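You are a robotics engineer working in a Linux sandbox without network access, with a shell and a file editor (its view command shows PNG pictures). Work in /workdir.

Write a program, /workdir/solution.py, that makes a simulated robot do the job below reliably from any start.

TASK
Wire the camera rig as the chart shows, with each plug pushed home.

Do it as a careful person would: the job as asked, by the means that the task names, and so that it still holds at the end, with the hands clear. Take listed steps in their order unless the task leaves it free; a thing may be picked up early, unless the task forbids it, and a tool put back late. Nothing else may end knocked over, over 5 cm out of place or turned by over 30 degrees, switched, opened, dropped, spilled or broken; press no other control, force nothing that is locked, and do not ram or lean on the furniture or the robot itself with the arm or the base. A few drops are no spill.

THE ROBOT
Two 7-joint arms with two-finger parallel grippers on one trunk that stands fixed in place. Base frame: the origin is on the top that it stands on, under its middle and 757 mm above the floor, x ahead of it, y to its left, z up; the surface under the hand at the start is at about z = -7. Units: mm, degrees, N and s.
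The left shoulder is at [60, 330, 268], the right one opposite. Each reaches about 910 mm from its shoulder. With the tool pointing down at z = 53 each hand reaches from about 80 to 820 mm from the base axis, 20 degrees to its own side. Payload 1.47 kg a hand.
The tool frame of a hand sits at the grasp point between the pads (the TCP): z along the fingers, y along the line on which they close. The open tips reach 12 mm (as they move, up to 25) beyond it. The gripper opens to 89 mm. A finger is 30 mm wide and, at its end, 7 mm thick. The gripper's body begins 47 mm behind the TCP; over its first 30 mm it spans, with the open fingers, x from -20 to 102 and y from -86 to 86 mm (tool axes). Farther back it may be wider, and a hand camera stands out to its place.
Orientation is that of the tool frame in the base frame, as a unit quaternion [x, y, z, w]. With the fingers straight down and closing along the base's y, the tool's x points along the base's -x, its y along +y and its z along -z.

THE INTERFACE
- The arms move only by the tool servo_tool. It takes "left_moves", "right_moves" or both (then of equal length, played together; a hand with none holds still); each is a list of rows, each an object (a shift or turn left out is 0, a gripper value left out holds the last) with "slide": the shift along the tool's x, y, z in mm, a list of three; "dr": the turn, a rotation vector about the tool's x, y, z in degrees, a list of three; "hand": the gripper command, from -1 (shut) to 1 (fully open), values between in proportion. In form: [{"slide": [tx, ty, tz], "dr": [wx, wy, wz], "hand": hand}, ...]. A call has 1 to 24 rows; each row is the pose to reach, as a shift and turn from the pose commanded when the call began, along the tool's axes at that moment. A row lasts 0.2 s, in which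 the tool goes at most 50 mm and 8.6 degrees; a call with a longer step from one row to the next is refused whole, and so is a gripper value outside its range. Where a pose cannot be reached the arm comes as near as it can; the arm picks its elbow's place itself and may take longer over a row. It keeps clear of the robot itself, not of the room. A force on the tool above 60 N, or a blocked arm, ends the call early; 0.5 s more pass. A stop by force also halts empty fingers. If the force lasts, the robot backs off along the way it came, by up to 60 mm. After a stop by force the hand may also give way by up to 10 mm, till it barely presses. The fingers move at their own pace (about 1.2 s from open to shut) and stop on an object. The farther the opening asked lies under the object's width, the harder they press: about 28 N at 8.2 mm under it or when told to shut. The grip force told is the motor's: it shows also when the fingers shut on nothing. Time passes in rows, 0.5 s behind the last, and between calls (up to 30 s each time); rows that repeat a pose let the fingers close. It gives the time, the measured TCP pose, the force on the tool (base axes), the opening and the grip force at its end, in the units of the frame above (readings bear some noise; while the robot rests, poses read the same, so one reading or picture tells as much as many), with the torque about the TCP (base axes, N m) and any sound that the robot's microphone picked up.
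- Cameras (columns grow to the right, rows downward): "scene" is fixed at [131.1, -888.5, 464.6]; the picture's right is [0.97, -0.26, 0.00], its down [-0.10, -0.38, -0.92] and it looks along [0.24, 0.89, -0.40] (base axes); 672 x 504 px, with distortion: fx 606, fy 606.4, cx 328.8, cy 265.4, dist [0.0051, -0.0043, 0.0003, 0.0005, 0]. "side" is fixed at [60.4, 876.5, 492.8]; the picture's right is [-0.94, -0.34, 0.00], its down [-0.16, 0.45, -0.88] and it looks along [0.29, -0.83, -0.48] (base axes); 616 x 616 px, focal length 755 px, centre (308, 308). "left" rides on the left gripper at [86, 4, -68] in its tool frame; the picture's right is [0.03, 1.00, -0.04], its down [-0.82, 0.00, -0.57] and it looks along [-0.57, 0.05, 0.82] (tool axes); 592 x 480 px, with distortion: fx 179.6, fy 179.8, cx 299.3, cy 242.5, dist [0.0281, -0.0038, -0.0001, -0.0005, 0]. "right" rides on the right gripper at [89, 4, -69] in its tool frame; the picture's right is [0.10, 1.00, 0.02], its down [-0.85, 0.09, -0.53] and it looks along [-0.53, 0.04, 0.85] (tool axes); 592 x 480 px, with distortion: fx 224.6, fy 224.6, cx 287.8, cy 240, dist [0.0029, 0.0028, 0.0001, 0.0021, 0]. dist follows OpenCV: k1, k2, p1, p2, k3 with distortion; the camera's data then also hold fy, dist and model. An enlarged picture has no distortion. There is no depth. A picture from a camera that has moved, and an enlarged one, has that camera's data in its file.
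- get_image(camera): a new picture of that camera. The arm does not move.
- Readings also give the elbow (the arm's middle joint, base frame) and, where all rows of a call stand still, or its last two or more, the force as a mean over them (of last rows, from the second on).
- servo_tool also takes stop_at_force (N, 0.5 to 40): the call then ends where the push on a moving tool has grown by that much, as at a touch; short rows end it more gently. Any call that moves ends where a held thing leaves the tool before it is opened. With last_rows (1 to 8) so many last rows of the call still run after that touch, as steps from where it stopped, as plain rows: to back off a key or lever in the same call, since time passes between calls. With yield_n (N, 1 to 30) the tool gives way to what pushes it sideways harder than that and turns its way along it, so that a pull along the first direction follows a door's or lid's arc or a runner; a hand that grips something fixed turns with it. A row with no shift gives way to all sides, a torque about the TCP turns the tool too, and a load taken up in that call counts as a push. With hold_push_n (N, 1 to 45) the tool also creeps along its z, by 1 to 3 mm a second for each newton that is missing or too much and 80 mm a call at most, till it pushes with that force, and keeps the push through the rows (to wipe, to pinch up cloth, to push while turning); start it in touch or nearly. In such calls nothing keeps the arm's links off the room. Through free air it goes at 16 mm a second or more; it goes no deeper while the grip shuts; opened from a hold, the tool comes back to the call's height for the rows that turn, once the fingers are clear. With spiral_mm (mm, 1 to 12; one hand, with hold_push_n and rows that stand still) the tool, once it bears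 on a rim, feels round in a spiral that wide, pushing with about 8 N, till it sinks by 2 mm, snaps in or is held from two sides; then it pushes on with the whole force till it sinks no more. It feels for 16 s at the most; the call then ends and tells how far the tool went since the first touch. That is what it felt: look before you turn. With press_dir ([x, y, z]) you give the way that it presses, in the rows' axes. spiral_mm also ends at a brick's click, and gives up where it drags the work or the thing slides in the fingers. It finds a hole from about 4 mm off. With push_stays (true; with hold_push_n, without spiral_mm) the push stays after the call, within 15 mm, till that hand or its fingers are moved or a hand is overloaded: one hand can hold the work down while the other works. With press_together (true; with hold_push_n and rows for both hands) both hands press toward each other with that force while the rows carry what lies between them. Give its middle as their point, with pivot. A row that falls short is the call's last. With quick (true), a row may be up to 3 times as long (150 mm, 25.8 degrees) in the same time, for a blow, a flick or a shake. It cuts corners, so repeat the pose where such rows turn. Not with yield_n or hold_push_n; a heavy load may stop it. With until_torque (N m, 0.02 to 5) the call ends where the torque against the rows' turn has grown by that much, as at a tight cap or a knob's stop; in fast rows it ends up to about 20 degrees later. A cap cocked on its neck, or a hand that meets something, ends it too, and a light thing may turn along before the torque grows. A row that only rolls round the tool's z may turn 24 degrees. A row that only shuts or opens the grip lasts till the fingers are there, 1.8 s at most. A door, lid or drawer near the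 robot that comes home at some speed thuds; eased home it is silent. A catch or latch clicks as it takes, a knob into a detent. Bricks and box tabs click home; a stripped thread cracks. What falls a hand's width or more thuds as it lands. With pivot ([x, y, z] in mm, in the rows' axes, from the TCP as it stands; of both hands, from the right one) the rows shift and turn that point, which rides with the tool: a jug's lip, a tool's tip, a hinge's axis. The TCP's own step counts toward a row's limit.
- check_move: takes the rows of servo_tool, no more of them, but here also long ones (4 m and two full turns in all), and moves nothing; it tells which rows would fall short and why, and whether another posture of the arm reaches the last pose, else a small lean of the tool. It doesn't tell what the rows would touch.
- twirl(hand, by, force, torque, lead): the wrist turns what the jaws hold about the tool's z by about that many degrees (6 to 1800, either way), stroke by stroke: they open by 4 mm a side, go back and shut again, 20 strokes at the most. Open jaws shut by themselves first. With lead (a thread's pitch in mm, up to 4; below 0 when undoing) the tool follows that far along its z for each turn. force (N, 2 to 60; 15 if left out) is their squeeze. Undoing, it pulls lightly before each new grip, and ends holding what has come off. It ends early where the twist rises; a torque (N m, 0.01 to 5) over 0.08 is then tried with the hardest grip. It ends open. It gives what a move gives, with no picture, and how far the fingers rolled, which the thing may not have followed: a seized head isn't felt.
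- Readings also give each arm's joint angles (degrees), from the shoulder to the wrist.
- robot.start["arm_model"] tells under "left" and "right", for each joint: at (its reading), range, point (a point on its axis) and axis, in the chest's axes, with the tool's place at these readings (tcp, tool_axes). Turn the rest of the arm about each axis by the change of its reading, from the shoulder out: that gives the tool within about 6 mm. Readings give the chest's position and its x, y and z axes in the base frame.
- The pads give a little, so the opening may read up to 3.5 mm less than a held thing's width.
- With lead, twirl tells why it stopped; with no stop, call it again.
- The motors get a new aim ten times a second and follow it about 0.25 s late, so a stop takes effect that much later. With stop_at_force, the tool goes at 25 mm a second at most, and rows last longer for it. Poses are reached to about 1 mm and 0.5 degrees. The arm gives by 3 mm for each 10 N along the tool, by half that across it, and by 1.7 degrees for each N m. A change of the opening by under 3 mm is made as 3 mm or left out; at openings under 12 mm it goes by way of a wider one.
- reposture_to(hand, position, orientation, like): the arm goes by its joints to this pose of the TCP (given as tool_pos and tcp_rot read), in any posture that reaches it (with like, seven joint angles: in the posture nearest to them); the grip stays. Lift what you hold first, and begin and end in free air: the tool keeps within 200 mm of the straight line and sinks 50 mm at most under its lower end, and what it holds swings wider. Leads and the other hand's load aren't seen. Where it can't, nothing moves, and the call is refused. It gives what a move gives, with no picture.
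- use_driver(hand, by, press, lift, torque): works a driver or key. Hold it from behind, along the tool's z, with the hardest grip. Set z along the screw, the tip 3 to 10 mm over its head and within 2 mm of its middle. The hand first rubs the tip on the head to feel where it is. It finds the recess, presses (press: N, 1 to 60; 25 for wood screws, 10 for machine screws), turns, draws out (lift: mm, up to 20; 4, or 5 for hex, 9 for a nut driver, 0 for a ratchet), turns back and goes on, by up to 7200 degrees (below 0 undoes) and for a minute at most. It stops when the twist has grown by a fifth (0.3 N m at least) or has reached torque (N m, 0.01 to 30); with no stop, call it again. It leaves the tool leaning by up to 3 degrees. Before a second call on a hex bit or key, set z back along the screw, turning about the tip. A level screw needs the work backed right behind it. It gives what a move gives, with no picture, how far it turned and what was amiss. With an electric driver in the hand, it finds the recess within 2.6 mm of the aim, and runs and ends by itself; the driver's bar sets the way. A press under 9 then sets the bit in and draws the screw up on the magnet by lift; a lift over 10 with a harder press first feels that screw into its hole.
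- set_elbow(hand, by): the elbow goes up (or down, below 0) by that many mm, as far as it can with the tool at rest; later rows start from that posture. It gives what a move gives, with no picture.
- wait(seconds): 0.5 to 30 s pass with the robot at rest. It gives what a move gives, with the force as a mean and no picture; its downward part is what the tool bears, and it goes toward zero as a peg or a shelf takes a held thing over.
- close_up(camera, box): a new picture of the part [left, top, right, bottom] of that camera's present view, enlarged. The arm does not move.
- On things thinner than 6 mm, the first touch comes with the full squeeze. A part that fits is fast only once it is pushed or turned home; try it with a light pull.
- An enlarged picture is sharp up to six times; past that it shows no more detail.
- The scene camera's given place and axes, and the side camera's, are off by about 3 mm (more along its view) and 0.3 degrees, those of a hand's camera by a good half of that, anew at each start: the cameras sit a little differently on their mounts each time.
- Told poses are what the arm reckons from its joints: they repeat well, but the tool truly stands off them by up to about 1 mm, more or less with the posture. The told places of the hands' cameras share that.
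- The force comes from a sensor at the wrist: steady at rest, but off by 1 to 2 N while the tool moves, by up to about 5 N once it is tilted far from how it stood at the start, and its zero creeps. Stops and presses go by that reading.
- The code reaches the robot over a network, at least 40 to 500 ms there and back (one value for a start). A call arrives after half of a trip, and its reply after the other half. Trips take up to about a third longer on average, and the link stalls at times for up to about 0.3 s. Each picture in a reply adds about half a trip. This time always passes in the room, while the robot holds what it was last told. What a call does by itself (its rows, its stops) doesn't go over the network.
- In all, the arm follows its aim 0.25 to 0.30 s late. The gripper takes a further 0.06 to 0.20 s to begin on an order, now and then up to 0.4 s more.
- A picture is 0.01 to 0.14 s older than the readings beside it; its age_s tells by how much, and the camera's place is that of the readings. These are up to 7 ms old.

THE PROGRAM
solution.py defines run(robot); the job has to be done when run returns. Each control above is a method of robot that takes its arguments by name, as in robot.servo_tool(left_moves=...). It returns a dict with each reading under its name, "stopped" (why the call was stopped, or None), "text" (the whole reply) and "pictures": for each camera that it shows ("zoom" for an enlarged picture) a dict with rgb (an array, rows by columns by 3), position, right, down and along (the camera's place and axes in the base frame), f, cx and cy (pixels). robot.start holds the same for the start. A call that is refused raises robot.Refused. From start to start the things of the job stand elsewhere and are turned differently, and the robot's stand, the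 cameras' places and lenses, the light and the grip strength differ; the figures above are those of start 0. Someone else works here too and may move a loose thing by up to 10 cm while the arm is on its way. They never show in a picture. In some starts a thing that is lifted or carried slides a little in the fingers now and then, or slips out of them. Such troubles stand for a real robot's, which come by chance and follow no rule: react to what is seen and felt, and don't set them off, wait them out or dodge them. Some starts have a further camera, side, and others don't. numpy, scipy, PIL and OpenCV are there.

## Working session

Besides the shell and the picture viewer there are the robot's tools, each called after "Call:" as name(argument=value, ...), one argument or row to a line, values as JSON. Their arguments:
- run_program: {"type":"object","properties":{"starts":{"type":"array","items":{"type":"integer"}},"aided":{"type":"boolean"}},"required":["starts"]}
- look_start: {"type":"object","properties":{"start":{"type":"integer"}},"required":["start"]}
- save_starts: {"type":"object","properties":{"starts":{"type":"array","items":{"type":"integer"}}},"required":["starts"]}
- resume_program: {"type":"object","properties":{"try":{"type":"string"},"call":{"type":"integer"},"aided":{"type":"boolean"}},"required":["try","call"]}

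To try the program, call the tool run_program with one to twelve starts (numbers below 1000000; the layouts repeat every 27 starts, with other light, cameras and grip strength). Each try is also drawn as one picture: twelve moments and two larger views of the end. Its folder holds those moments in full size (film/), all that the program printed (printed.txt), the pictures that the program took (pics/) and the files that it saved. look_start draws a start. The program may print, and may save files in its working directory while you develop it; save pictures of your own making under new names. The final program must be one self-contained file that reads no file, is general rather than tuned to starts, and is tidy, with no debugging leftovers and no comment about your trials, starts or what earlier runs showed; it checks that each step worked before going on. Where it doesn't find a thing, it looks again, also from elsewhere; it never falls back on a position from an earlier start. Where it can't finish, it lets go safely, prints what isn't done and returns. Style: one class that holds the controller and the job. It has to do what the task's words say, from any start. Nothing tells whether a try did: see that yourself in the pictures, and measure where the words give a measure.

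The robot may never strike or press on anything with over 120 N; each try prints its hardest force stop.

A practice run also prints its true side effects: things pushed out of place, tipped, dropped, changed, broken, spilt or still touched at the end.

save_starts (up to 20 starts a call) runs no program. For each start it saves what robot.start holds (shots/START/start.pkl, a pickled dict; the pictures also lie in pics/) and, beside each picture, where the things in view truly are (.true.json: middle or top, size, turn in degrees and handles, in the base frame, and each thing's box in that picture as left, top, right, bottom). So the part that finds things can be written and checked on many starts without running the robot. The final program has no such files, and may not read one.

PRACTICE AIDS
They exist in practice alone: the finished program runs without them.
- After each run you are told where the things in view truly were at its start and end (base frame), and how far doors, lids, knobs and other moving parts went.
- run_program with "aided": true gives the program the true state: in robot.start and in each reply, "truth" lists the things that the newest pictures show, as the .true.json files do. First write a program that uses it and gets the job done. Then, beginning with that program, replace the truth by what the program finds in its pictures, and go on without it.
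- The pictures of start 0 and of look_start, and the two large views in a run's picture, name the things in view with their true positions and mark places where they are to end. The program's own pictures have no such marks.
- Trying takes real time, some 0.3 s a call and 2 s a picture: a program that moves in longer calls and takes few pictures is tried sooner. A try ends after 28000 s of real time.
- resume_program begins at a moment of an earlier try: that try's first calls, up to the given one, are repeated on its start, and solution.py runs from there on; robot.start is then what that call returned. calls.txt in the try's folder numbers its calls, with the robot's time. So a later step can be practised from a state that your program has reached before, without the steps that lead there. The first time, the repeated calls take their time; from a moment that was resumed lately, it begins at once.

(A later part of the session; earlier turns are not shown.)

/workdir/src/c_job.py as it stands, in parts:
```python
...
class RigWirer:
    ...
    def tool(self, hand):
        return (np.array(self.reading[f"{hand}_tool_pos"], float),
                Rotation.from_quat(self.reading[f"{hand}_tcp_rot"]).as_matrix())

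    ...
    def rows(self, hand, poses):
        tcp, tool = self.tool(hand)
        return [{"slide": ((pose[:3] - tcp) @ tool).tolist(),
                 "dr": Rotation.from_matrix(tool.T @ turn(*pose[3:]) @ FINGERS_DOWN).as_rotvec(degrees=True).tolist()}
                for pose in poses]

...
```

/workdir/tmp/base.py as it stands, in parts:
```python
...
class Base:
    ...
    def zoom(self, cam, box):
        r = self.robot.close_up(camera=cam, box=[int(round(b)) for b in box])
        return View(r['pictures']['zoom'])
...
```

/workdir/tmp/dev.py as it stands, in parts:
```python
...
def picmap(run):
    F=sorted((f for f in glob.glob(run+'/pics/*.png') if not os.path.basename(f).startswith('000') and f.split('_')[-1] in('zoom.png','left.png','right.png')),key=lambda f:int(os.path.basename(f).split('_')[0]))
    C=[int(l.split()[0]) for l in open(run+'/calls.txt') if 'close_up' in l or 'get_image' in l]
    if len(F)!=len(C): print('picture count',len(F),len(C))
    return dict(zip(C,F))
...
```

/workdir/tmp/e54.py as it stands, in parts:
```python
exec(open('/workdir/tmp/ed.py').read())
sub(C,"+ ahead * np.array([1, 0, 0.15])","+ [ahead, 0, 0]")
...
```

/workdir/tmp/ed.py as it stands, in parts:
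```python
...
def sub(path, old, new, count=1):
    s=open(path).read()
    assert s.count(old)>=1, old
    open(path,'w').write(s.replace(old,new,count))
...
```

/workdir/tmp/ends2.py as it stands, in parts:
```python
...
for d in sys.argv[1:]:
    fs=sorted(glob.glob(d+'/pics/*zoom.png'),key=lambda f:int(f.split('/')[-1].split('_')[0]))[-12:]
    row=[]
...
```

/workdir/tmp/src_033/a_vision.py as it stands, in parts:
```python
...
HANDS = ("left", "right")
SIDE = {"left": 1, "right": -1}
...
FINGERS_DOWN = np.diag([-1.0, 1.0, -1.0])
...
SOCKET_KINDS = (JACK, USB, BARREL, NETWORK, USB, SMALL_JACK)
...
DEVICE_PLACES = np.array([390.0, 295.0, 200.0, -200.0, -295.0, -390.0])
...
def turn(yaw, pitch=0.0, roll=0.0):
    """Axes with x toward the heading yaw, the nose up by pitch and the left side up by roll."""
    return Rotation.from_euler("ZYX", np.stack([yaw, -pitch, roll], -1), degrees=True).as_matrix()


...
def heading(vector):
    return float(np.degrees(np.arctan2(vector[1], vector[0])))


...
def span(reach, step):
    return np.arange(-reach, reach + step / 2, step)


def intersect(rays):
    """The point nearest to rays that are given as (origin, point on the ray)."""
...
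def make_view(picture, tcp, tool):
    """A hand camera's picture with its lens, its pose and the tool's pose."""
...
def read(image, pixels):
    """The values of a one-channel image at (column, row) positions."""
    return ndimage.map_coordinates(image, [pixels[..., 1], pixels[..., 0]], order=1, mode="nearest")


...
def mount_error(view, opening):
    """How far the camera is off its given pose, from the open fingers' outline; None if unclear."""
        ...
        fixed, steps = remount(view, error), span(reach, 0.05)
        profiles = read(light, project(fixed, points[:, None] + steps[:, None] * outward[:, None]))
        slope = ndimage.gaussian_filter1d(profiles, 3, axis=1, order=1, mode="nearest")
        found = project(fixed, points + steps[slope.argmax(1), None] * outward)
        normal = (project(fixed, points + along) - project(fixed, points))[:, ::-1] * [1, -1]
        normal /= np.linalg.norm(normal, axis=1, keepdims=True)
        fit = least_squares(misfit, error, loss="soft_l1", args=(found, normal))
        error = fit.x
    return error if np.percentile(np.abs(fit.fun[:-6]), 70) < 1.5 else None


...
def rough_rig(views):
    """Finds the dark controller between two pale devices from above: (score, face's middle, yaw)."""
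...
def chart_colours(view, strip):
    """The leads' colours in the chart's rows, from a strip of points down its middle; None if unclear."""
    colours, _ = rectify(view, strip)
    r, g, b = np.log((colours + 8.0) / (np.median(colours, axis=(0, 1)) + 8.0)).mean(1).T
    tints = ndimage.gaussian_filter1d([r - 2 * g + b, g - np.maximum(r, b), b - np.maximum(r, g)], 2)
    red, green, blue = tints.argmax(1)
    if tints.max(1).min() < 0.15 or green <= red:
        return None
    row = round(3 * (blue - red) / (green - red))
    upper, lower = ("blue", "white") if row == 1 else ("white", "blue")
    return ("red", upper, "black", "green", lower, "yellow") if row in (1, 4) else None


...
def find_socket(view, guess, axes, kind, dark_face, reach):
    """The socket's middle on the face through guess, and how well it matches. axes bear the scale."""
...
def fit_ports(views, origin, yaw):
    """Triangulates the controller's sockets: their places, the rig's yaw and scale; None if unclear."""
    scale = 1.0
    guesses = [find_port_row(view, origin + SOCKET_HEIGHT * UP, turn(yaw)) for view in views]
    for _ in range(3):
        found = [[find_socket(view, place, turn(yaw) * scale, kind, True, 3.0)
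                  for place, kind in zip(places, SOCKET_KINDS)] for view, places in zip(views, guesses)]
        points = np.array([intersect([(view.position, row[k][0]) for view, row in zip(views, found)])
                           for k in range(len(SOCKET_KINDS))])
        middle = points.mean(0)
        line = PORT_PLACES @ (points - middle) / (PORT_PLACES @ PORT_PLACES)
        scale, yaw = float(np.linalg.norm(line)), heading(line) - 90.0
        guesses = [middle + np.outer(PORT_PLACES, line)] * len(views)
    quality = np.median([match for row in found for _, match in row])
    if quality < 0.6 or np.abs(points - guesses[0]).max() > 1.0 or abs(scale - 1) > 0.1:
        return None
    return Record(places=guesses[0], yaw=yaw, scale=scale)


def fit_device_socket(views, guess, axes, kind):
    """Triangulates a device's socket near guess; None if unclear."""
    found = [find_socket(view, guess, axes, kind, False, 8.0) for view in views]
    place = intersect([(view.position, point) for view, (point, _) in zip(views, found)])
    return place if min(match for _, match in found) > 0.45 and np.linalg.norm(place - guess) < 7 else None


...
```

View /workdir/tmp/a.png

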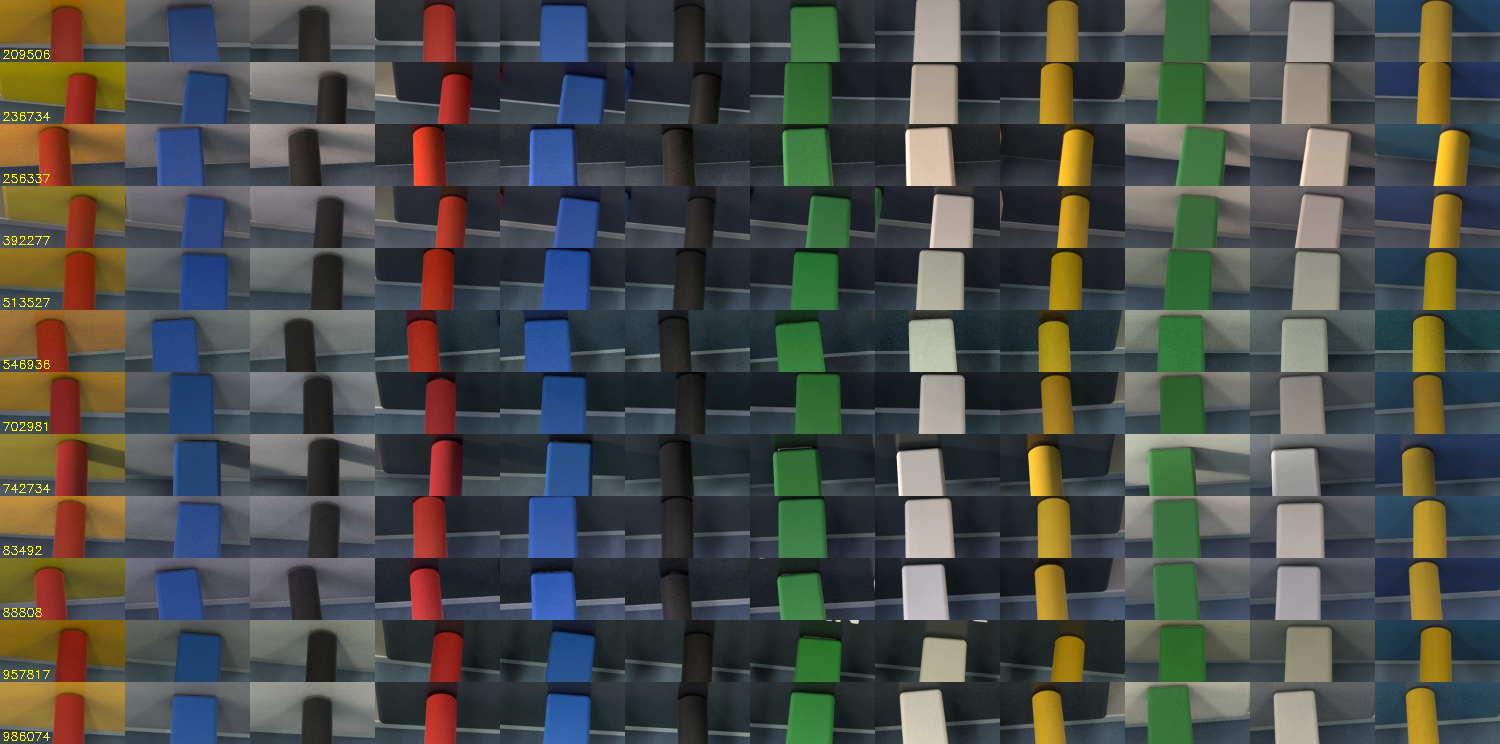

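Call:
run_program(
  starts=[992454,320891,183411,333510,660031,173497,970283,112161,106559,365501,879472,941942],
)

```text
start 992454: the program ran to its end; ended at 955 s after 494 calls; force stops 0; side effects: none; picture: runs/034_start992454/film.png
truly, at the start (base frame, mm): red lead middle [203.0, 122.0, 1.0]; red plug middle [295.0, 180.0, 4.0], turned -96.0 degrees; red plug middle [362.0, 102.0, 4.0], turned -85.0 degrees; blue lead middle [273.0, 391.0, 1.0]; blue plug middle [413.0, 400.0, 4.0], turned -129.0 degrees; blue plug middle [338.0, 268.0, 4.0], turned -129.0 degrees; black lead middle [296.0, 23.0, 1.0]; black plug middle [421.0, 43.0, 4.0], turned -84.0 degrees; black plug middle [378.0, -89.0, 4.0], turned -127.0 degrees; green lead middle [193.0, -196.0, 1.0]; green plug middle [302.0, -176.0, 4.0], turned -72.0 degrees; green plug middle [299.0, -105.0, 5.0], turned -52.0 degrees; white lead middle [293.0, -98.0, 1.0]; white plug middle [420.0, -118.0, 4.0], turned -79.0 degrees; white plug middle [403.0, -32.0, 4.0], turned -79.0 degrees; yellow lead middle [292.0, -285.0, 1.0]
truly, at the end (base frame, mm): red lead middle [348.0, 243.0, 14.0]; red plug middle [444.0, 390.0, 31.0], turned -85.0 degrees; red plug middle [465.0, 108.0, 31.0], turned -86.0 degrees; blue lead middle [343.0, 169.0, 14.0]; blue plug middle [441.0, 295.0, 31.0], turned -85.0 degrees; blue plug middle [459.0, 64.0, 31.0], turned -86.0 degrees; black lead middle [343.0, 118.0, 14.0]; black plug middle [449.0, 200.0, 31.0], turned -85.0 degrees; black plug middle [463.0, 22.0, 31.0], turned -86.0 degrees; green lead middle [411.0, -160.0, 23.0]; green plug middle [480.0, -198.0, 31.0], turned -86.0 degrees; green plug middle [467.0, -21.0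, 31.0], turned -84.0 degrees; white lead middle [368.0, -175.0, 14.0]; white plug middle [486.0, -292.0, 31.0], turned -90.0 degrees; white plug middle [466.0, -61.0, 32.0], turned -90.0 degrees; yellow lead middle [390.0, -248.0, 13.0]
All twelve plugs are home.

start 320891: the program ran to its end; ended at 762 s after 361 calls; force stops 0; side effects: none; picture: runs/034_start320891/film.png
truly, at the start (base frame, mm): red lead middle [257.0, 181.0, -5.0]; red plug middle [354.0, 251.0, -2.0], turned -71.0 degrees; red plug middle [405.0, 197.0, -2.0], turned -82.0 degrees; blue lead middle [232.0, 400.0, -5.0]; blue plug middle [339.0, 487.0, -2.0], turned -64.0 degrees; blue plug middle [360.0, 349.0, -2.0], turned -96.0 degrees; black lead middle [238.0, 59.0, -4.0]; black plug middle [338.0, 140.0, -2.0], turned -70.0 degrees; black plug middle [368.0, 57.0, -1.0], turned -72.0 degrees; green lead middle [235.0, -155.0, -5.0]; green plug middle [351.0, -191.0, -2.0], turned -56.0 degrees; green plug middle [355.0, -124.0, -2.0], turned -106.0 degrees; white lead middle [288.0, -14.0, -3.0]; white plug middle [407.0, -89.0, -2.0], turned -112.0 degrees; white plug middle [391.0, -28.0, -2.0], turned -124.0 degrees; yellow lead middle [265.0, -329.0, -5.0]
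truly, at the end (base frame, mm): red lead middle [358.0, 272.0, 8.0]; red plug middle [452.0, 424.0, 25.0], turned -90.0 degrees; red plug middle [452.0, 141.0, 25.0], turned -90.0 degrees; blue lead middle [334.0, 210.0, 7.0]; blue plug middle [442.0, 328.0, 25.0], turned -88.0 degrees; blue plug middle [442.0, 98.0, 25.0], turned -90.0 degrees; black lead middle [327.0, 143.0, 6.0]; black plug middle [442.0, 234.0, 25.0], turned -90.0 degrees; black plug middle [441.0, 55.0, 24.0], turned -90.0 degrees; green lead middle [331.0, -90.0, 5.0]; green plug middle [444.0, -166.0, 25.0], turned -89.0 degrees; green plug middle [443.0, 12.0, 25.0], turned -89.0 degrees; white lead middle [334.0, -132.0, 6.0]; white plug middle [441.0, -260.0, 25.0], turned -95.0 degrees; white plug middle [441.0, -31.0, 24.0], turned -90.0 degrees; yellow lead middle [344.0, -213.0, 10.0]
All twelve plugs are home.

start 183411: the program ran to its end; ended at 1139 s after 506 calls; force stops 0; side effects: none; picture: runs/034_start183411/film.png
truly, at the start (base frame, mm): red lead middle [125.0, 148.0, -4.0]; red plug middle [198.0, 219.0, -1.0], turned -83.0 degrees; red plug middle [259.0, 219.0, -1.0], turned -51.0 degrees; blue lead middle [233.0, 322.0, -4.0]; blue plug middle [256.0, 425.0, -1.0], turned -46.0 degrees; blue plug middle [336.0, 420.0, -1.0], turned -27.0 degrees; black lead middle [190.0, -8.0, -4.0]; black plug middle [287.0, 83.0, -1.0], turned -40.0 degrees; black plug middle [286.0, 33.0, -1.0], turned -39.0 degrees; green lead middle [190.0, -143.0, -3.0]; green plug middle [275.0, -209.0, -1.0], turned -84.0 degrees; green plug middle [342.0, -84.0, -1.0], turned -79.0 degrees; white lead middle [240.0, -98.0, -4.0]; white plug middle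 [368.0, -113.0, -1.0], turned -77.0 degrees; white plug middle [348.0, -27.0, -1.0], turned -77.0 degrees; yellow lead middle [266.0, -340.0, -4.0]
truly, at the end (base frame, mm): red lead middle [300.0, 279.0, 8.0]; red plug middle [393.0, 429.0, 26.0], turned -85.0 degrees; red plug middle [417.0, 145.0, 25.0], turned -85.0 degrees; blue lead middle [292.0, 211.0, 9.0]; blue plug middle [391.0, 333.0, 26.0], turned -84.0 degrees; blue plug middle [410.0, 103.0, 26.0], turned -87.0 degrees; black lead middle [337.0, 130.0, 23.0]; black plug middle [399.0, 238.0, 26.0], turned -82.0 degrees; black plug middle [413.0, 61.0, 26.0], turned -85.0 degrees; green lead middle [310.0, -81.0, 8.0]; green plug middle [433.0, -160.0, 26.0], turned -86.0 degrees; green plug middle [418.0, 19.0, 26.0], turned -85.0 degrees; white lead middle [321.0, -144.0, 9.0]; white plug middle [438.0, -254.0, 26.0], turned -86.0 degrees; white plug middle [420.0, -23.0, 26.0], turned -85.0 degrees; yellow lead middle [338.0, -213.0, 11.0]
All twelve plugs are home.

start 333510: the program ran to its end; ended at 975 s after 476 calls; force stops 0; side effects: none; picture: runs/034_start333510/film.png
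truly, at the start (base frame, mm): red lead middle [205.0, 88.0, -5.0]; red plug middle [349.0, 95.0, -1.0], turned -101.0 degrees; red plug middle [323.0, 57.0, -1.0], turned -85.0 degrees; blue lead middle [176.0, 206.0, -5.0]; blue plug middle [286.0, 285.0, -1.0], turned -74.0 degrees; blue plug middle [278.0, 233.0, -1.0], turned -42.0 degrees; black lead middle [256.0, -95.0, -5.0]; black plug middle [373.0, -72.0, -1.0], turned -93.0 degrees; black plug middle [378.0, -91.0, -1.0], turned -75.0 degrees; green lead middle [299.0, -323.0, -5.0]; green plug middle [420.0, -323.0, -1.0], turned -121.0 degrees; green plug middle [397.0, -251.0, -1.0], turned -53.0 degrees; white lead middle [305.0, -176.0, -5.0]; white plug middle [432.0, -204.0, -1.0], turned -83.0 degrees; white plug middle [421.0, -117.0, -1.0], turned -83.0 degrees; yellow lead middle [361.0, -515.0, -5.0]
truly, at the end (base frame, mm): red lead middle [326.0, 141.0, 8.0]; red plug middle [393.0, 309.0, 26.0], turned -75.0 degrees; red plug middle [464.0, 37.0, 26.0], turned -76.0 degrees; blue lead middle [339.0, 119.0, 12.0]; blue plug middle [406.0, 216.0, 25.0], turned -78.0 degrees; blue plug middle [464.0, -7.0, 27.0], turned -76.0 degrees; black lead middle [344.0, 44.0, 16.0]; black plug middle [431.0, 123.0, 26.0], turned -76.0 degrees; black plug middle [475.0, -49.0, 26.0], turned -78.0 degrees; green lead middle [410.0, -231.0, 8.0]; green plug middle [531.0, -264.0, 26.0], turned -75.0 degrees; green plug middle [488.0, -92.0, 26.0], turned -74.0 degrees; white lead middle [419.0, -261.0, 9.0]; white plug middle [554.0, -356.0, 26.0], turned -76.0 degrees; white plug middle [497.0, -134.0, 26.0], turned -75.0 degrees; yellow lead middle [446.0, -334.0, 11.0]
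All twelve plugs are home.

start 660031: the program ran to its end; ended at 1027 s after 444 calls; force stops 0; side effects: none; picture: runs/034_start660031/film.png
truly, at the start (base frame, mm): red lead middle [261.0, 224.0, 1.0]; red plug middle [391.0, 267.0, 4.0], turned -90.0 degrees; red plug middle [391.0, 180.0, 4.0], turned -90.0 degrees; blue lead middle [220.0, 478.0, 1.0]; blue plug middle [332.0, 535.0, 4.0], turned -79.0 degrees; blue plug middle [346.0, 461.0, 4.0], turned -82.0 degrees; black lead middle [299.0, 159.0, 2.0]; black plug middle [425.0, 209.0, 4.0], turned -97.0 degrees; black plug middle [385.0, 154.0, 4.0], turned -43.0 degrees; green lead middle [290.0, -167.0, 1.0]; green plug middle [443.0, -148.0, 4.0], turned -72.0 degrees; green plug middle [353.0, -78.0, 4.0], turned -65.0 degrees; white lead middle [312.0, 27.0, 1.0]; white plug middle [414.0, -49.0, 4.0], turned -98.0 degrees; white plug middle [444.0, 54.0, 4.0], turned -112.0 degrees; yellow lead middle [333.0, -311.0, 1.0]
truly, at the end (base frame, mm): red lead middle [338.0, 339.0, 13.0]; red plug middle [426.0, 496.0, 30.0], turned -84.0 degrees; red plug middle [456.0, 210.0, 30.0], turned -84.0 degrees; blue lead middle [332.0, 273.0, 15.0]; blue plug middle [426.0, 401.0, 30.0], turned -84.0 degrees; blue plug middle [451.0, 169.0, 31.0], turned -85.0 degrees; black lead middle [335.0, 203.0, 11.0]; black plug middle [437.0, 306.0, 30.0], turned -84.0 degrees; black plug middle [455.0, 128.0, 30.0], turned -85.0 degrees; green lead middle [355.0, -12.0, 12.0]; green plug middle [480.0, -91.0, 30.0], turned -84.0 degrees; green plug middle [461.0, 87.0, 30.0], turned -83.0 degrees; white lead middle [370.0, -83.0, 13.0]; white plug middle [488.0, -186.0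, 30.0], turned -85.0 degrees; white plug middle [464.0, 47.0, 30.0], turned -84.0 degrees; yellow lead middle [388.0, -145.0, 16.0]
All twelve plugs are home.

start 173497: the program ran to its end; ended at 1077 s after 566 calls; force stops 0; side effects: none; picture: runs/034_start173497/film.png
truly, at the start (base frame, mm): red lead middle [263.0, 329.0, 2.0]; red plug middle [399.0, 267.0, 6.0], turned -149.0 degrees; red plug middle [297.0, 199.0, 6.0], turned -148.0 degrees; blue lead middle [227.0, 439.0, 2.0]; blue plug middle [347.0, 481.0, 5.0], turned -92.0 degrees; blue plug middle [348.0, 387.0, 5.0], turned -96.0 degrees; black lead middle [263.0, 86.0, 2.0]; black plug middle [380.0, 182.0, 6.0], turned -67.0 degrees; black plug middle [371.0, 65.0, 6.0], turned -59.0 degrees; green lead middle [349.0, -76.0, 2.0]; green plug middle [378.0, -173.0, 5.0], turned -142.0 degrees; green plug middle [452.0, -171.0, 5.0], turned -109.0 degrees; white lead middle [286.0, 5.0, 4.0]; white plug middle [414.0, -10.0, 6.0], turned -61.0 degrees; white plug middle [379.0, 114.0, 5.0], turned -59.0 degrees; yellow lead middle [318.0, -379.0, 2.0]
truly, at the end (base frame, mm): red lead middle [321.0, 273.0, 15.0]; red plug middle [401.0, 434.0, 32.0], turned -80.0 degrees; red plug middle [449.0, 155.0, 32.0], turned -80.0 degrees; blue lead middle [324.0, 198.0, 14.0]; blue plug middle [407.0, 339.0, 32.0], turned -80.0 degrees; blue plug middle [446.0, 111.0, 32.0], turned -81.0 degrees; black lead middle [333.0, 123.0, 17.0]; black plug middle [424.0, 245.0, 32.0], turned -80.0 degrees; black plug middle [453.0, 69.0, 32.0], turned -80.0 degrees; green lead middle [364.0, -65.0, 12.0]; green plug middle [493.0, -148.0, 32.0], turned -81.0 degrees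; green plug middle [463.0, 26.0, 32.0], turned -78.0 degrees; white lead middle [380.0, -144.0, 14.0]; white plug middle [507.0, -243.0, 32.0], turned -81.0 degrees; white plug middle [468.0, -15.0, 32.0], turned -80.0 degrees; yellow lead middle [407.0, -217.0, 18.0]
All twelve plugs are home.

start 970283: the program ran to its end; ended at 890 s after 398 calls; force stops 0; side effects: none; picture: runs/034_start970283/film.png
truly, at the start (base frame, mm): red lead middle [315.0, 356.0, 1.0]; red plug middle [440.0, 349.0, 4.0], turned -115.0 degrees; red plug middle [442.0, 301.0, 4.0], turned -96.0 degrees; blue lead middle [364.0, 452.0, 0.0]; blue plug middle [447.0, 542.0, 4.0], turned -59.0 degrees; blue plug middle [504.0, 447.0, 4.0], turned -84.0 degrees; black lead middle [315.0, 202.0, 0.0]; black plug middle [422.0, 247.0, 4.0], turned -101.0 degrees; black plug middle [446.0, 135.0, 4.0], turned -104.0 degrees; green lead middle [201.0, -89.0, 1.0]; green plug middle [319.0, -122.0, 4.0], turned -77.0 degrees; green plug middle [321.0, -68.0, 4.0], turned -115.0 degrees; white lead middle [326.0, 19.0, 0.0]; white plug middle [441.0, -33.0, 4.0], turned -85.0 degrees; white plug middle [438.0, 99.0, 4.0], turned -39.0 degrees; yellow lead middle [210.0, -191.0, 0.0]
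truly, at the end (base frame, mm): red lead middle [441.0, 330.0, 12.0]; red plug middle [564.0, 463.0, 31.0], turned -98.0 degrees; red plug middle [524.0, 181.0, 31.0], turned -98.0 degrees; blue lead middle [436.0, 279.0, 14.0]; blue plug middle [540.0, 370.0, 30.0], turned -98.0 degrees; blue plug middle [508.0, 141.0, 30.0], turned -98.0 degrees; black lead middle [400.0, 204.0, 11.0]; black plug middle [526.0, 276.0, 30.0], turned -97.0 degrees; black plug middle [502.0, 99.0, 30.0], turned -99.0 degrees; green lead middle [370.0, -19.0, 12.0]; green plug middle [473.0, -120.0, 31.0], turned -98.0 degrees; green plug middle [498.0, 57.0, 30.0], turned -97.0 degrees; white lead middle [369.0, -74.0, 13.0]; white plug middle [457.0, -213.0, 30.0], turned -101.0 degrees; white plug middle [491.0, 15.0, 31.0], turned -98.0 degrees; yellow lead middle [368.0, -155.0, 15.0]
All twelve plugs are home.

start 112161: the program ran to its end; ended at 1081 s after 446 calls; force stops 0; side effects: none; picture: runs/034_start112161/film.png
truly, at the start (base frame, mm): red lead middle [328.0, 195.0, 3.0]; red plug middle [437.0, 127.0, 6.0], turned -147.0 degrees; red plug middle [413.0, 95.0, 6.0], turned -115.0 degrees; blue lead middle [313.0, 295.0, 2.0]; blue plug middle [385.0, 409.0, 5.0], turned -48.0 degrees; blue plug middle [427.0, 334.0, 5.0], turned -48.0 degrees; black lead middle [279.0, 39.0, 3.0]; black plug middle [396.0, -11.0, 6.0], turned -137.0 degrees; black plug middle [353.0, -56.0, 6.0], turned -118.0 degrees; green lead middle [170.0, -119.0, 3.0]; green plug middle [272.0, -221.0, 5.0], turned -132.0 degrees; green plug middle [264.0, -137.0, 5.0], turned -162.0 degrees; white lead middle [199.0, 0.0, 2.0]; white plug middle [312.0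, -70.0, 5.0], turned -104.0 degrees; white plug middle [321.0, 25.0, 5.0], turned -95.0 degrees; yellow lead middle [143.0, -202.0, 4.0]
truly, at the end (base frame, mm): red lead middle [401.0, 260.0, 15.0]; red plug middle [539.0, 380.0, 32.0], turned -104.0 degrees; red plug middle [469.0, 103.0, 32.0], turned -104.0 degrees; blue lead middle [386.0, 222.0, 17.0]; blue plug middle [506.0, 290.0, 32.0], turned -104.0 degrees; blue plug middle [449.0, 65.0, 32.0], turned -105.0 degrees; black lead middle [348.0, 123.0, 13.0]; black plug middle [483.0, 198.0, 31.0], turned -104.0 degrees; black plug middle [439.0, 25.0, 31.0], turned -105.0 degrees; green lead middle [297.0, -110.0, 14.0]; green plug middle [385.0, -189.0, 32.0], turned -106.0 degrees; green plug middle [430.0, -17.0, 32.0], turned -103.0 degrees; white lead middle [287.0, -151.0, 16.0]; white plug middle [360.0, -282.0, 32.0], turned -103.0 degrees; white plug middle [418.0, -56.0, 32.0], turned -104.0 degrees; yellow lead middle [283.0, -203.0, 17.0]
All twelve plugs are home.

start 106559: the program ran to its end; ended at 989 s after 385 calls; force stops 0; side effects: none; picture: runs/034_start106559/film.png
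truly, at the start (base frame, mm): red lead middle [256.0, 215.0, -6.0]; red plug middle [391.0, 237.0, -2.0], turned -110.0 degrees; red plug middle [377.0, 151.0, -2.0], turned -102.0 degrees; blue lead middle [275.0, 331.0, -6.0]; blue plug middle [383.0, 380.0, -2.0], turned -53.0 degrees; blue plug middle [401.0, 308.0, -2.0], turned -89.0 degrees; black lead middle [320.0, -38.0, -5.0]; black plug middle [395.0, 78.0, -2.0], turned -54.0 degrees; black plug middle [452.0, -35.0, -2.0], turned -50.0 degrees; green lead middle [327.0, -166.0, -6.0]; green plug middle [417.0, -270.0, -2.0], turned -136.0 degrees; green plug middle [419.0, -219.0, -2.0], turned -151.0 degrees; white lead middle [302.0, -49.0, -5.0]; white plug middle [423.0, -133.0, -2.0], turned -121.0 degrees; white plug middle [410.0, -34.0, -2.0], turned -106.0 degrees; yellow lead middle [257.0, -431.0, -6.0]
truly, at the end (base frame, mm): red lead middle [388.0, 229.0, 8.0]; red plug middle [500.0, 371.0, 24.0], turned -93.0 degrees; red plug middle [485.0, 88.0, 24.0], turned -93.0 degrees; blue lead middle [372.0, 175.0, 7.0]; blue plug middle [485.0, 276.0, 24.0], turned -93.0 degrees; blue plug middle [473.0, 46.0, 24.0], turned -95.0 degrees; black lead middle [361.0, 103.0, 6.0]; black plug middle [480.0, 181.0, 24.0], turned -92.0 degrees; black plug middle [471.0, 3.0, 24.0], turned -94.0 degrees; green lead middle [353.0, -142.0, 5.0]; green plug middle [461.0, -218.0, 24.0], turned -93.0 degrees; green plug middle [470.0, -40.0, 24.0], turned -92.0 degrees; white lead middle [353.0, -181.0, 5.0]; white plug middle [454.0, -312.0, 24.0], turned -95.0 degrees; white plug middle [465.0, -82.0, 23.0], turned -93.0 degrees; yellow lead middle [359.0, -260.0, 9.0]
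All twelve plugs are home.

start 365501: the program ran to its end; ended at 1008 s after 470 calls; force stops 0; side effects: none; picture: runs/034_start365501/film.png
truly, at the start (base frame, mm): red lead middle [283.0, 319.0, -4.0]; red plug middle [404.0, 258.0, -1.0], turned -134.0 degrees; red plug middle [346.0, 196.0, -1.0], turned -136.0 degrees; blue lead middle [255.0, 387.0, -4.0]; blue plug middle [370.0, 432.0, -1.0], turned -84.0 degrees; blue plug middle [380.0, 348.0, 0.0], turned -93.0 degrees; black lead middle [322.0, 163.0, -5.0]; black plug middle [479.0, 135.0, -1.0], turned -99.0 degrees; black plug middle [348.0, 59.0, -1.0], turned -142.0 degrees; green lead middle [225.0, -126.0, -2.0]; green plug middle [310.0, -243.0, -1.0], turned -130.0 degrees; green plug middle [328.0, -159.0, -1.0], turned -139.0 degrees; white lead middle [253.0, -56.0, -4.0]; white plug middle [362.0, -91.0, -1.0], turned -81.0 degrees; white plug middle [383.0, -11.0, -1.0], turned -89.0 degrees; yellow lead middle [132.0, -104.0, -1.0]
truly, at the end (base frame, mm): red lead middle [426.0, 256.0, 10.0]; red plug middle [558.0, 388.0, 25.0], turned -102.0 degrees; red plug middle [496.0, 106.0, 25.0], turned -102.0 degrees; blue lead middle [405.0, 218.0, 8.0]; blue plug middle [527.0, 298.0, 25.0], turned -102.0 degrees; blue plug middle [478.0, 70.0, 25.0], turned -104.0 degrees; black lead middle [384.0, 113.0, 8.0]; black plug middle [508.0, 204.0, 24.0], turned -102.0 degrees; black plug middle [470.0, 29.0, 25.0], turned -102.0 degrees; green lead middle [330.0, -74.0, 7.0]; green plug middle [424.0, -186.0, 25.0], turned -103.0 degrees; green plug middle [462.0, -11.0, 25.0], turned -101.0 degrees; white lead middle [324.0, -141.0, 8.0]; white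 plug middle [402.0, -279.0, 24.0], turned -103.0 degrees; white plug middle [452.0, -51.0, 25.0], turned -102.0 degrees; yellow lead middle [319.0, -210.0, 10.0]
All twelve plugs are home.

start 879472: the program ran to its end; ended at 701 s after 340 calls; force stops 0; side effects: none; picture: runs/034_start879472/film.png
truly, at the start (base frame, mm): red lead middle [283.0, 177.0, 2.0]; red plug middle [421.0, 158.0, 6.0], turned -116.0 degrees; red plug middle [382.0, 79.0, 6.0], turned -114.0 degrees; blue lead middle [299.0, 252.0, 4.0]; blue plug middle [332.0, 400.0, 6.0], turned -22.0 degrees; blue plug middle [409.0, 293.0, 6.0], turned -31.0 degrees; black lead middle [286.0, 96.0, 3.0]; black plug middle [407.0, 120.0, 6.0], turned -102.0 degrees; black plug middle [404.0, 28.0, 6.0], turned -102.0 degrees; green lead middle [226.0, -208.0, 3.0]; green plug middle [338.0, -259.0, 6.0], turned -89.0 degrees; green plug middle [357.0, -144.0, 6.0], turned -75.0 degrees; white lead middle [266.0, -9.0, 2.0]; white plug middle [350.0, -102.0, 6.0], turned -110.0 degrees; white plug middle [385.0, -44.0, 6.0], turned -134.0 degrees; yellow lead middle [232.0, -228.0, 2.0]
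truly, at the end (base frame, mm): red lead middle [415.0, 224.0, 19.0]; red plug middle [528.0, 377.0, 33.0], turned -98.0 degrees; red plug middle [487.0, 98.0, 33.0], turned -98.0 degrees; blue lead middle [379.0, 186.0, 17.0]; blue plug middle [503.0, 284.0, 33.0], turned -97.0 degrees; blue plug middle [471.0, 57.0, 33.0], turned -99.0 degrees; black lead middle [365.0, 125.0, 14.0]; black plug middle [491.0, 190.0, 33.0], turned -98.0 degrees; black plug middle [465.0, 15.0, 33.0], turned -100.0 degrees; green lead middle [332.0, -102.0, 15.0]; green plug middle [435.0, -206.0, 33.0], turned -99.0 degrees; green plug middle [461.0, -30.0, 33.0], turned -97.0 degrees; white lead middle [329.0, -168.0, 17.0]; white plug middle [420.0, -299.0, 33.0], turned -99.0 degrees; white plug middle [453.0, -71.0, 33.0], turned -98.0 degrees; yellow lead middle [234.0, -227.0, 2.0]
Not done: no plug is home in LOAD CELL, FORCE.

start 941942: the program ran to its end; ended at 874 s after 445 calls; force stops 0; side effects: none; picture: runs/034_start941942/film.png
truly, at the start (base frame, mm): red lead middle [278.0, 268.0, -2.0]; red plug middle [412.0, 299.0, 2.0], turned -96.0 degrees; red plug middle [403.0, 212.0, 2.0], turned -96.0 degrees; blue lead middle [244.0, 319.0, -1.0]; blue plug middle [336.0, 352.0, 2.0], turned -140.0 degrees; blue plug middle [375.0, 245.0, 2.0], turned -101.0 degrees; black lead middle [210.0, 20.0, -1.0]; black plug middle [338.0, 104.0, 2.0], turned -72.0 degrees; black plug middle [310.0, -6.0, 3.0], turned -59.0 degrees; green lead middle [295.0, -118.0, -2.0]; green plug middle [421.0, -159.0, 2.0], turned -97.0 degrees; green plug middle [410.0, -110.0, 2.0], turned -103.0 degrees; white lead middle [279.0, 11.0, -2.0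]; white plug middle [385.0, -7.0, 2.0], turned -68.0 degrees; white plug middle [406.0, 76.0, 2.0], turned -80.0 degrees; yellow lead middle [269.0, -406.0, -2.0]
truly, at the end (base frame, mm): red lead middle [367.0, 299.0, 12.0]; red plug middle [470.0, 446.0, 28.0], turned -88.0 degrees; red plug middle [476.0, 160.0, 28.0], turned -89.0 degrees; blue lead middle [358.0, 228.0, 10.0]; blue plug middle [462.0, 350.0, 28.0], turned -89.0 degrees; blue plug middle [467.0, 118.0, 28.0], turned -89.0 degrees; black lead middle [351.0, 165.0, 11.0]; black plug middle [464.0, 255.0, 28.0], turned -88.0 degrees; black plug middle [467.0, 76.0, 28.0], turned -88.0 degrees; green lead middle [362.0, -76.0, 10.0]; green plug middle [475.0, -144.0, 28.0], turned -89.0 degrees; green plug middle [471.0, 35.0, 28.0], turned -88.0 degrees; white lead middle [366.0, -116.0, 11.0]; white plug middle [475.0, -239.0, 28.0], turned -90.0 degrees; white plug middle [470.0, -7.0, 28.0], turned -89.0 degrees; yellow lead middle [377.0, -193.0, 14.0]
All twelve plugs are home.
```

```bash
cd /workdir && cat > tmp/t62.py <<'EOF'
import sys,glob,json,cv2,numpy as np
d=sys.argv[1]
fs=sorted(glob.glob(d+'/pics/*zoom.png'),key=lambda f:int(f.split('/')[-1].split('_')[0]))
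print([f.split('/')[-1][:3] for f in fs[:22]])
ims=[]
for f in fs[int(sys.argv[2]):int(sys.argv[3])]:
    im=cv2.imread(f)[::-1,::-1]; s=min(480/im.shape[1],200/im.shape[0]); im=cv2.resize(im,None,fx=s,fy=s,interpolation=cv2.INTER_AREA)
    c=np.zeros((200,480,3),np.uint8); c[:im.shape[0],:im.shape[1]]=im; cv2.putText(c,f.split('/')[-1][:3],(2,14),0,0.5,(0,255,255)); ims.append(c)
while len(ims)%3: ims.append(ims[0]*0)
cv2.imwrite('tmp/a.png',np.vstack([np.hstack(ims[i:i+3]) for i in range(0,len(ims),3)]))
EOF
python tmp/t62.py runs/034_start879472 8 17
```

```text
['007', '009', '013', '015', '018', '020', '022', '027', '029', '031', '034', '036', '038', '041', '043', '045', '046', '050', '051', '054', '055', '057']
```

View /workdir/tmp/a.png

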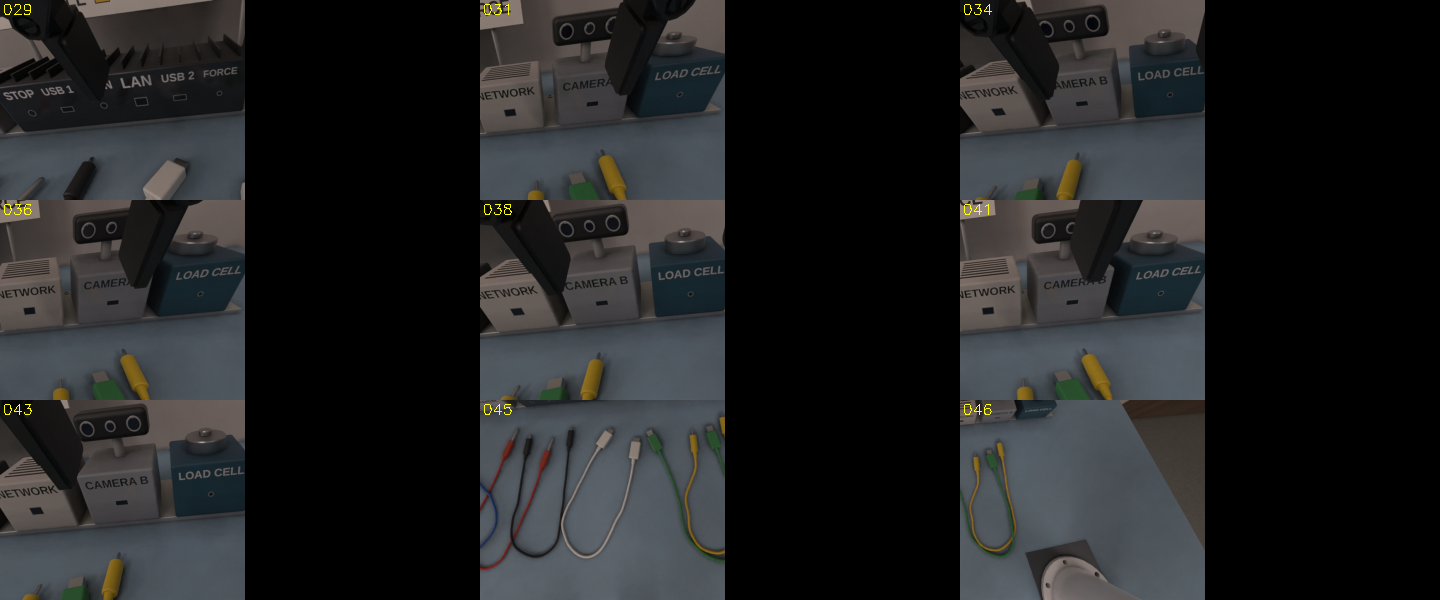

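```bash
cd /workdir && cat > tmp/t63.py <<'EOF'
import sys,glob,json,pickle,cv2,numpy as np
from multiprocessing import Pool
exec(open('src/a_vision.py').read())
np.set_printoptions(precision=2,suppress=True,linewidth=200)
def load(f):
    j=json.load(open(f[:-4]+'.json')); j['rgb']=cv2.imread(f)[...,::-1].copy()
    return make_view(j,np.zeros(3),np.eye(3))
def prep(d):
    fs=sorted(glob.glob(d+'/pics/*zoom.png'),key=lambda f:int(f.split('/')[-1].split('_')[0]))[3:20]
    V=[load(f) for f in fs]
    k=next((i for i,v in enumerate(V) if v.position[2]>330),len(V)); V=V[:k]; fs=fs[:k]
    out=[];ports=None
    for i in range(0,len(V)-1,2):
        a,b=V[i:i+2]; w=b.position-a.position; side=np.sign(w[1]); yaw=heading(w*side)-90
        if ports is None or ports.side!=side:
            o=(a.position+b.position)/2; o[2]-=128; best=None
            for dep in (176,170,182):
                p=fit_ports([a,b],o+turn(yaw)@[dep,-10*side,0],yaw)
                if p: best=p;break
            if best is None: out.append(('noports',fs[i])); continue
            ports=best; ports.side=side; out.append(('ports',fs[i:i+2],ports))
        else: out.append(('dev',fs[i:i+2],ports))
    return d,out
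if __name__=='__main__':
    ds={}
    for d in sorted(glob.glob('runs/0[123]*')):
        if d[5:8]>='016' and glob.glob(d+'/pics/007_zoom.png')+glob.glob(d+'/pics/008_zoom.png'): ds[d.split('start')[1]]=d
    R=Pool(6).map(prep,list(ds.values())); pickle.dump(R,open('tmp/faces.pkl','wb'))
    print(len(R)); 
    for d,o in R:
        if [x[0] for x in o]!=['ports','dev']*2: print(d,[x[0] for x in o])
EOF
time python tmp/t63.py
```

```text
107
runs/034_start879472 ['ports', 'dev', 'ports', 'dev', 'dev', 'dev']
real	1m26.979s
user	2m25.130s
sys	0m25.858s
```

```bash
cd /workdir && cat > tmp/t64.py <<'EOF'
exec(open('tmp/t63.py').read().split("def prep")[0])
R=pickle.load(open('tmp/faces.pkl','rb'))
def one(x):
    d,o=x; rows=[]
    for tag,fs,p in o:
        V=[load(f) for f in fs]; ax=turn(p.yaw); org=p.places.mean(0)
        if tag=='ports':
            rows.append((d,-1,np.median([find_socket(v,pl,ax*p.scale,k,True,3.0)[1] for v in V for pl,k in zip(p.places,SOCKET_KINDS)]),0,0,0,0)); continue
        for row in range(6):
            if DEVICE_PLACES[row]*p.side<0: continue
            g=org+ax@[0,DEVICE_PLACES[row],0]; r=[];pl=[]
            for dark in (False,True):
                f=[find_socket(v,g,ax*p.scale,SOCKET_KINDS[row],dark,8.0) for v in V]
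                pl.append(intersect([(v.position,q) for v,(q,_) in zip(V,f)])); r+=[min(m for _,m in f),np.linalg.norm(pl[-1]-g)]
            rows.append((d,row,*r,np.linalg.norm(pl[0]-pl[1])))
    return rows
A=sum(Pool(6).map(one,R),[])
for row in range(-1,6):
    X=np.array([a[2:] for a in A if a[1]==row]); print(row,'light',np.percentile(X[:,0],[0,2,10,50]),'off',X[:,1].max().round(1),'dark',np.percentile(X[:,2],[0,10,50,100]),'off',X[:,3].max().round(1),'diff',np.percentile(X[:,4],[50,90,100]))
for a in sorted([a for a in A if a[1]==5],key=lambda a:a[2])[:14]: print(a[0],np.array(a[2:]))
EOF
time python tmp/t64.py
```

```text
-1 light [0.86 0.87 0.9  0.94] off 0.0 dark [0. 0. 0. 0.] off 0.0 diff [0. 0. 0.]
0 light [0.88 0.91 0.94 0.98] off 4.4 dark [0.25 0.32 0.4  0.61] off 4.4 diff [0.1  0.47 0.83]
1 light [0.94 0.95 0.96 0.97] off 4.4 dark [0.38 0.41 0.46 0.54] off 4.4 diff [0.   0.21 0.44]
2 light [0.94 0.97 0.98 0.99] off 4.3 dark [0.13 0.17 0.22 0.33] off 22.7 diff [ 0.    0.46 25.3 ]
3 light [0.87 0.99 0.99 0.99] off 4.1 dark [0.31 0.34 0.39 0.48] off 4.1 diff [0.   0.35 0.79]
4 light [0.94 0.95 0.96 0.97] off 3.9 dark [0.38 0.42 0.46 0.54] off 3.9 diff [0.   0.37 0.46]
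5 light [0.43 0.45 0.58 0.79] off 3.9 dark [0.66 0.75 0.83 0.95] off 3.9 diff [0.   0.44 0.48]
runs/034_start879472 [0.43 1.51 0.94 1.44 0.1 ]
runs/034_start879472 [0.43 0.69 0.94 0.69 0.  ]
runs/034_start879472 [0.44 0.89 0.94 0.89 0.  ]
runs/024_start51 [0.46 0.46 0.93 0.42 0.29]
runs/019_start36 [0.47 1.14 0.89 0.71 0.44]
runs/030_start404 [0.49 2.49 0.88 2.88 0.45]
runs/030_start401 [0.51 1.28 0.95 1.28 0.  ]
runs/028_start135 [0.54 2.9  0.91 2.9  0.  ]
runs/032_start412 [0.54 0.63 0.92 0.63 0.  ]
runs/024_start53 [0.55 1.44 0.91 1.04 0.48]
runs/025_start92 [0.57 0.21 0.87 0.16 0.1 ]
runs/034_start173497 [0.58 1.05 0.93 1.44 0.46]
runs/032_start422 [0.58 1.17 0.85 0.77 0.48]
runs/028_start131 [0.59 0.55 0.9  0.55 0.  ]
real	0m16.723s
user	0m29.465s
sys	0m3.393s
```

```bash
cd /workdir && cat > tmp/e.py <<'EOF'
exec(open('tmp/ed.py').read())
sub(A, '''    """Triangulates a device's socket near guess; None if unclear."""
    found = [find_socket(view, guess, axes, kind, False, 8.0) for view in views]
''', '''    """Triangulates a device's socket near guess, on a pale or a dark face; None if unclear."""
    found = max(([find_socket(view, guess, axes, kind, dark, 11.0) for view in views] for dark in (False, True)),
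                key=lambda found: sum(match for _, match in found))
''')
sub(A, "np.linalg.norm(place - guess) < 7 else None", "np.linalg.norm(place - guess) < 10 else None")
EOF
python tmp/e.py; cat > tmp/t65.py <<'EOF'
import sys,glob,json,pickle,cv2,numpy as np
from multiprocessing import Pool
s=open('src/a_vision.py').read()
s=s.replace("    return error if np.percentile(np.abs(fit.fun[:-6]), 70) < 1.5 else None","    return error, np.percentile(np.abs(fit.fun[:-6]), 70)")
s=s.replace("    if tints.max(1).min() < 0.15 or green <= red:","    return [*tints.max(1), 3 * (blue - red) / (green - red), *[t.max()-np.max(np.where(np.abs(np.arange(len(t))-t.argmax())>10,t,-1)) for t in tints]]\n    if 0:")
s=s.replace("    if quality < 0.6 or","    return [np.abs(points - guesses[0]).max(), scale]\n    if quality < 0.6 or")
exec(s)
np.set_printoptions(precision=2,suppress=True,linewidth=200)
R=pickle.load(open('tmp/faces.pkl','rb'))
def load(f,m=None):
    j=json.load(open(f[:-4]+'.json')); j['rgb']=cv2.imread(f)[...,::-1].copy()
    v=make_view(j,np.zeros(3),np.eye(3))
    if m is not None: v.tool=v.axes.T@m[1]; v.tcp=v.position-v.tool@m[0]
    return v
def one(x):
    d,o=x; fs=sorted(glob.glob(d+'/pics/*.png'),key=lambda f:int(f.split('/')[-1].split('_')[0]))
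    M={};V=[]
    for h in HANDS:
        f=[f for f in fs if f.endswith(h+'.png')][1]; v=load(f); T=turn(0,10)@FINGERS_DOWN
        M[h]=((v.position-[440,SIDE[h]*180,350])@T, v.axes@T); V.append(load(f,M[h]))
    n=len([f for f in fs if f.endswith('left.png')])
    sc,org,yaw=rough_rig(V); p=o[0][2]; true=p.places.mean(0)
    z=[f for f in fs if 'zoom' in f]
    me=[mount_error(load(f,M[h]),88.8) for f,h in zip(z,HANDS)]
    strip = np.array([[[80 + 0.35 * zz, y, zz] for y in span(16, 2)] for zz in np.arange(380, 125, -1.5)])
    ch=chart_colours(load(z[2],M['left']),org+strip@turn(yaw).T)
    pr=[fit_ports([load(f) for f in ff],org,yaw) for t,ff,_ in o if t=='ports']
    ok=[fit_device_socket([load(f) for f in ff],q.places.mean(0)+turn(q.yaw)@[0,DEVICE_PLACES[r],0],turn(q.yaw)*q.scale,SOCKET_KINDS[r]) is not None for t,ff,q in o if t=='dev' for r in range(6) if DEVICE_PLACES[r]*q.side>0]
    return [n,sc,*((org-true)@turn(yaw))[:2],yaw-p.yaw,max(m[1] for m in me),max(np.abs(m[0][:3]).max() for m in me),*ch,max(q[0] for q in pr),pr[0][1],np.mean(ok)]
X=np.array(Pool(6).map(one,R))
for k,nm in enumerate('looks rigscore ddepth dacross dyaw mountres mountmax tintR tintG tintB bluerow marginR marginG marginB portres scale devok'.split()):
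    print(nm,np.percentile(X[:,k],[0,3,50,97,100]),R[X[:,k].argmin()][0][5:],R[X[:,k].argmax()][0][5:])
EOF
time python tmp/t65.py
```

```text
looks [2. 2. 2. 2. 2.] 016_start16 016_start16
rigscore [0.95 1.01 1.18 1.36 1.46] 027_start86 016_start16
ddepth [-3.33 -0.91  3.98 10.01 11.9 ] 029_start275 029_start157
dacross [-3.86 -2.86  0.34  4.27  6.33] 024_start78 033_start236734
dyaw [-1.16 -0.83 -0.01  0.53  0.71] 024_start53 034_start112161
mountres [0.39 0.4  0.54 0.87 1.14] 034_start970283 032_start421
mountmax [0.84 1.13 2.48 4.44 6.48] 034_start333510 032_start412
tintR [0.37 0.44 0.64 0.87 1.  ] 030_start403 024_start57
tintG [0.27 0.28 0.35 0.46 0.54] 034_start970283 024_start57
tintB [0.33 0.36 0.43 0.49 0.53] 024_start70 028_start122
bluerow [0.97 0.99 1.   1.05 1.05] 029_start149 025_start98
marginR [0.14 0.22 0.53 0.83 0.95] 030_start403 024_start57
marginG [0.27 0.27 0.35 0.46 0.54] 034_start970283 024_start57
marginB [0.24 0.27 0.35 0.42 0.44] 024_start70 024_start68
portres [0.06 0.07 0.12 0.23 0.29] 030_start400 033_start986074
scale [0.96 0.97 1.01 1.04 1.05] 029_start110 024_start53
devok [1. 1. 1. 1. 1.] 016_start16 016_start16
real	2m10.657s
user	4m2.878s
sys	0m15.241s
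```

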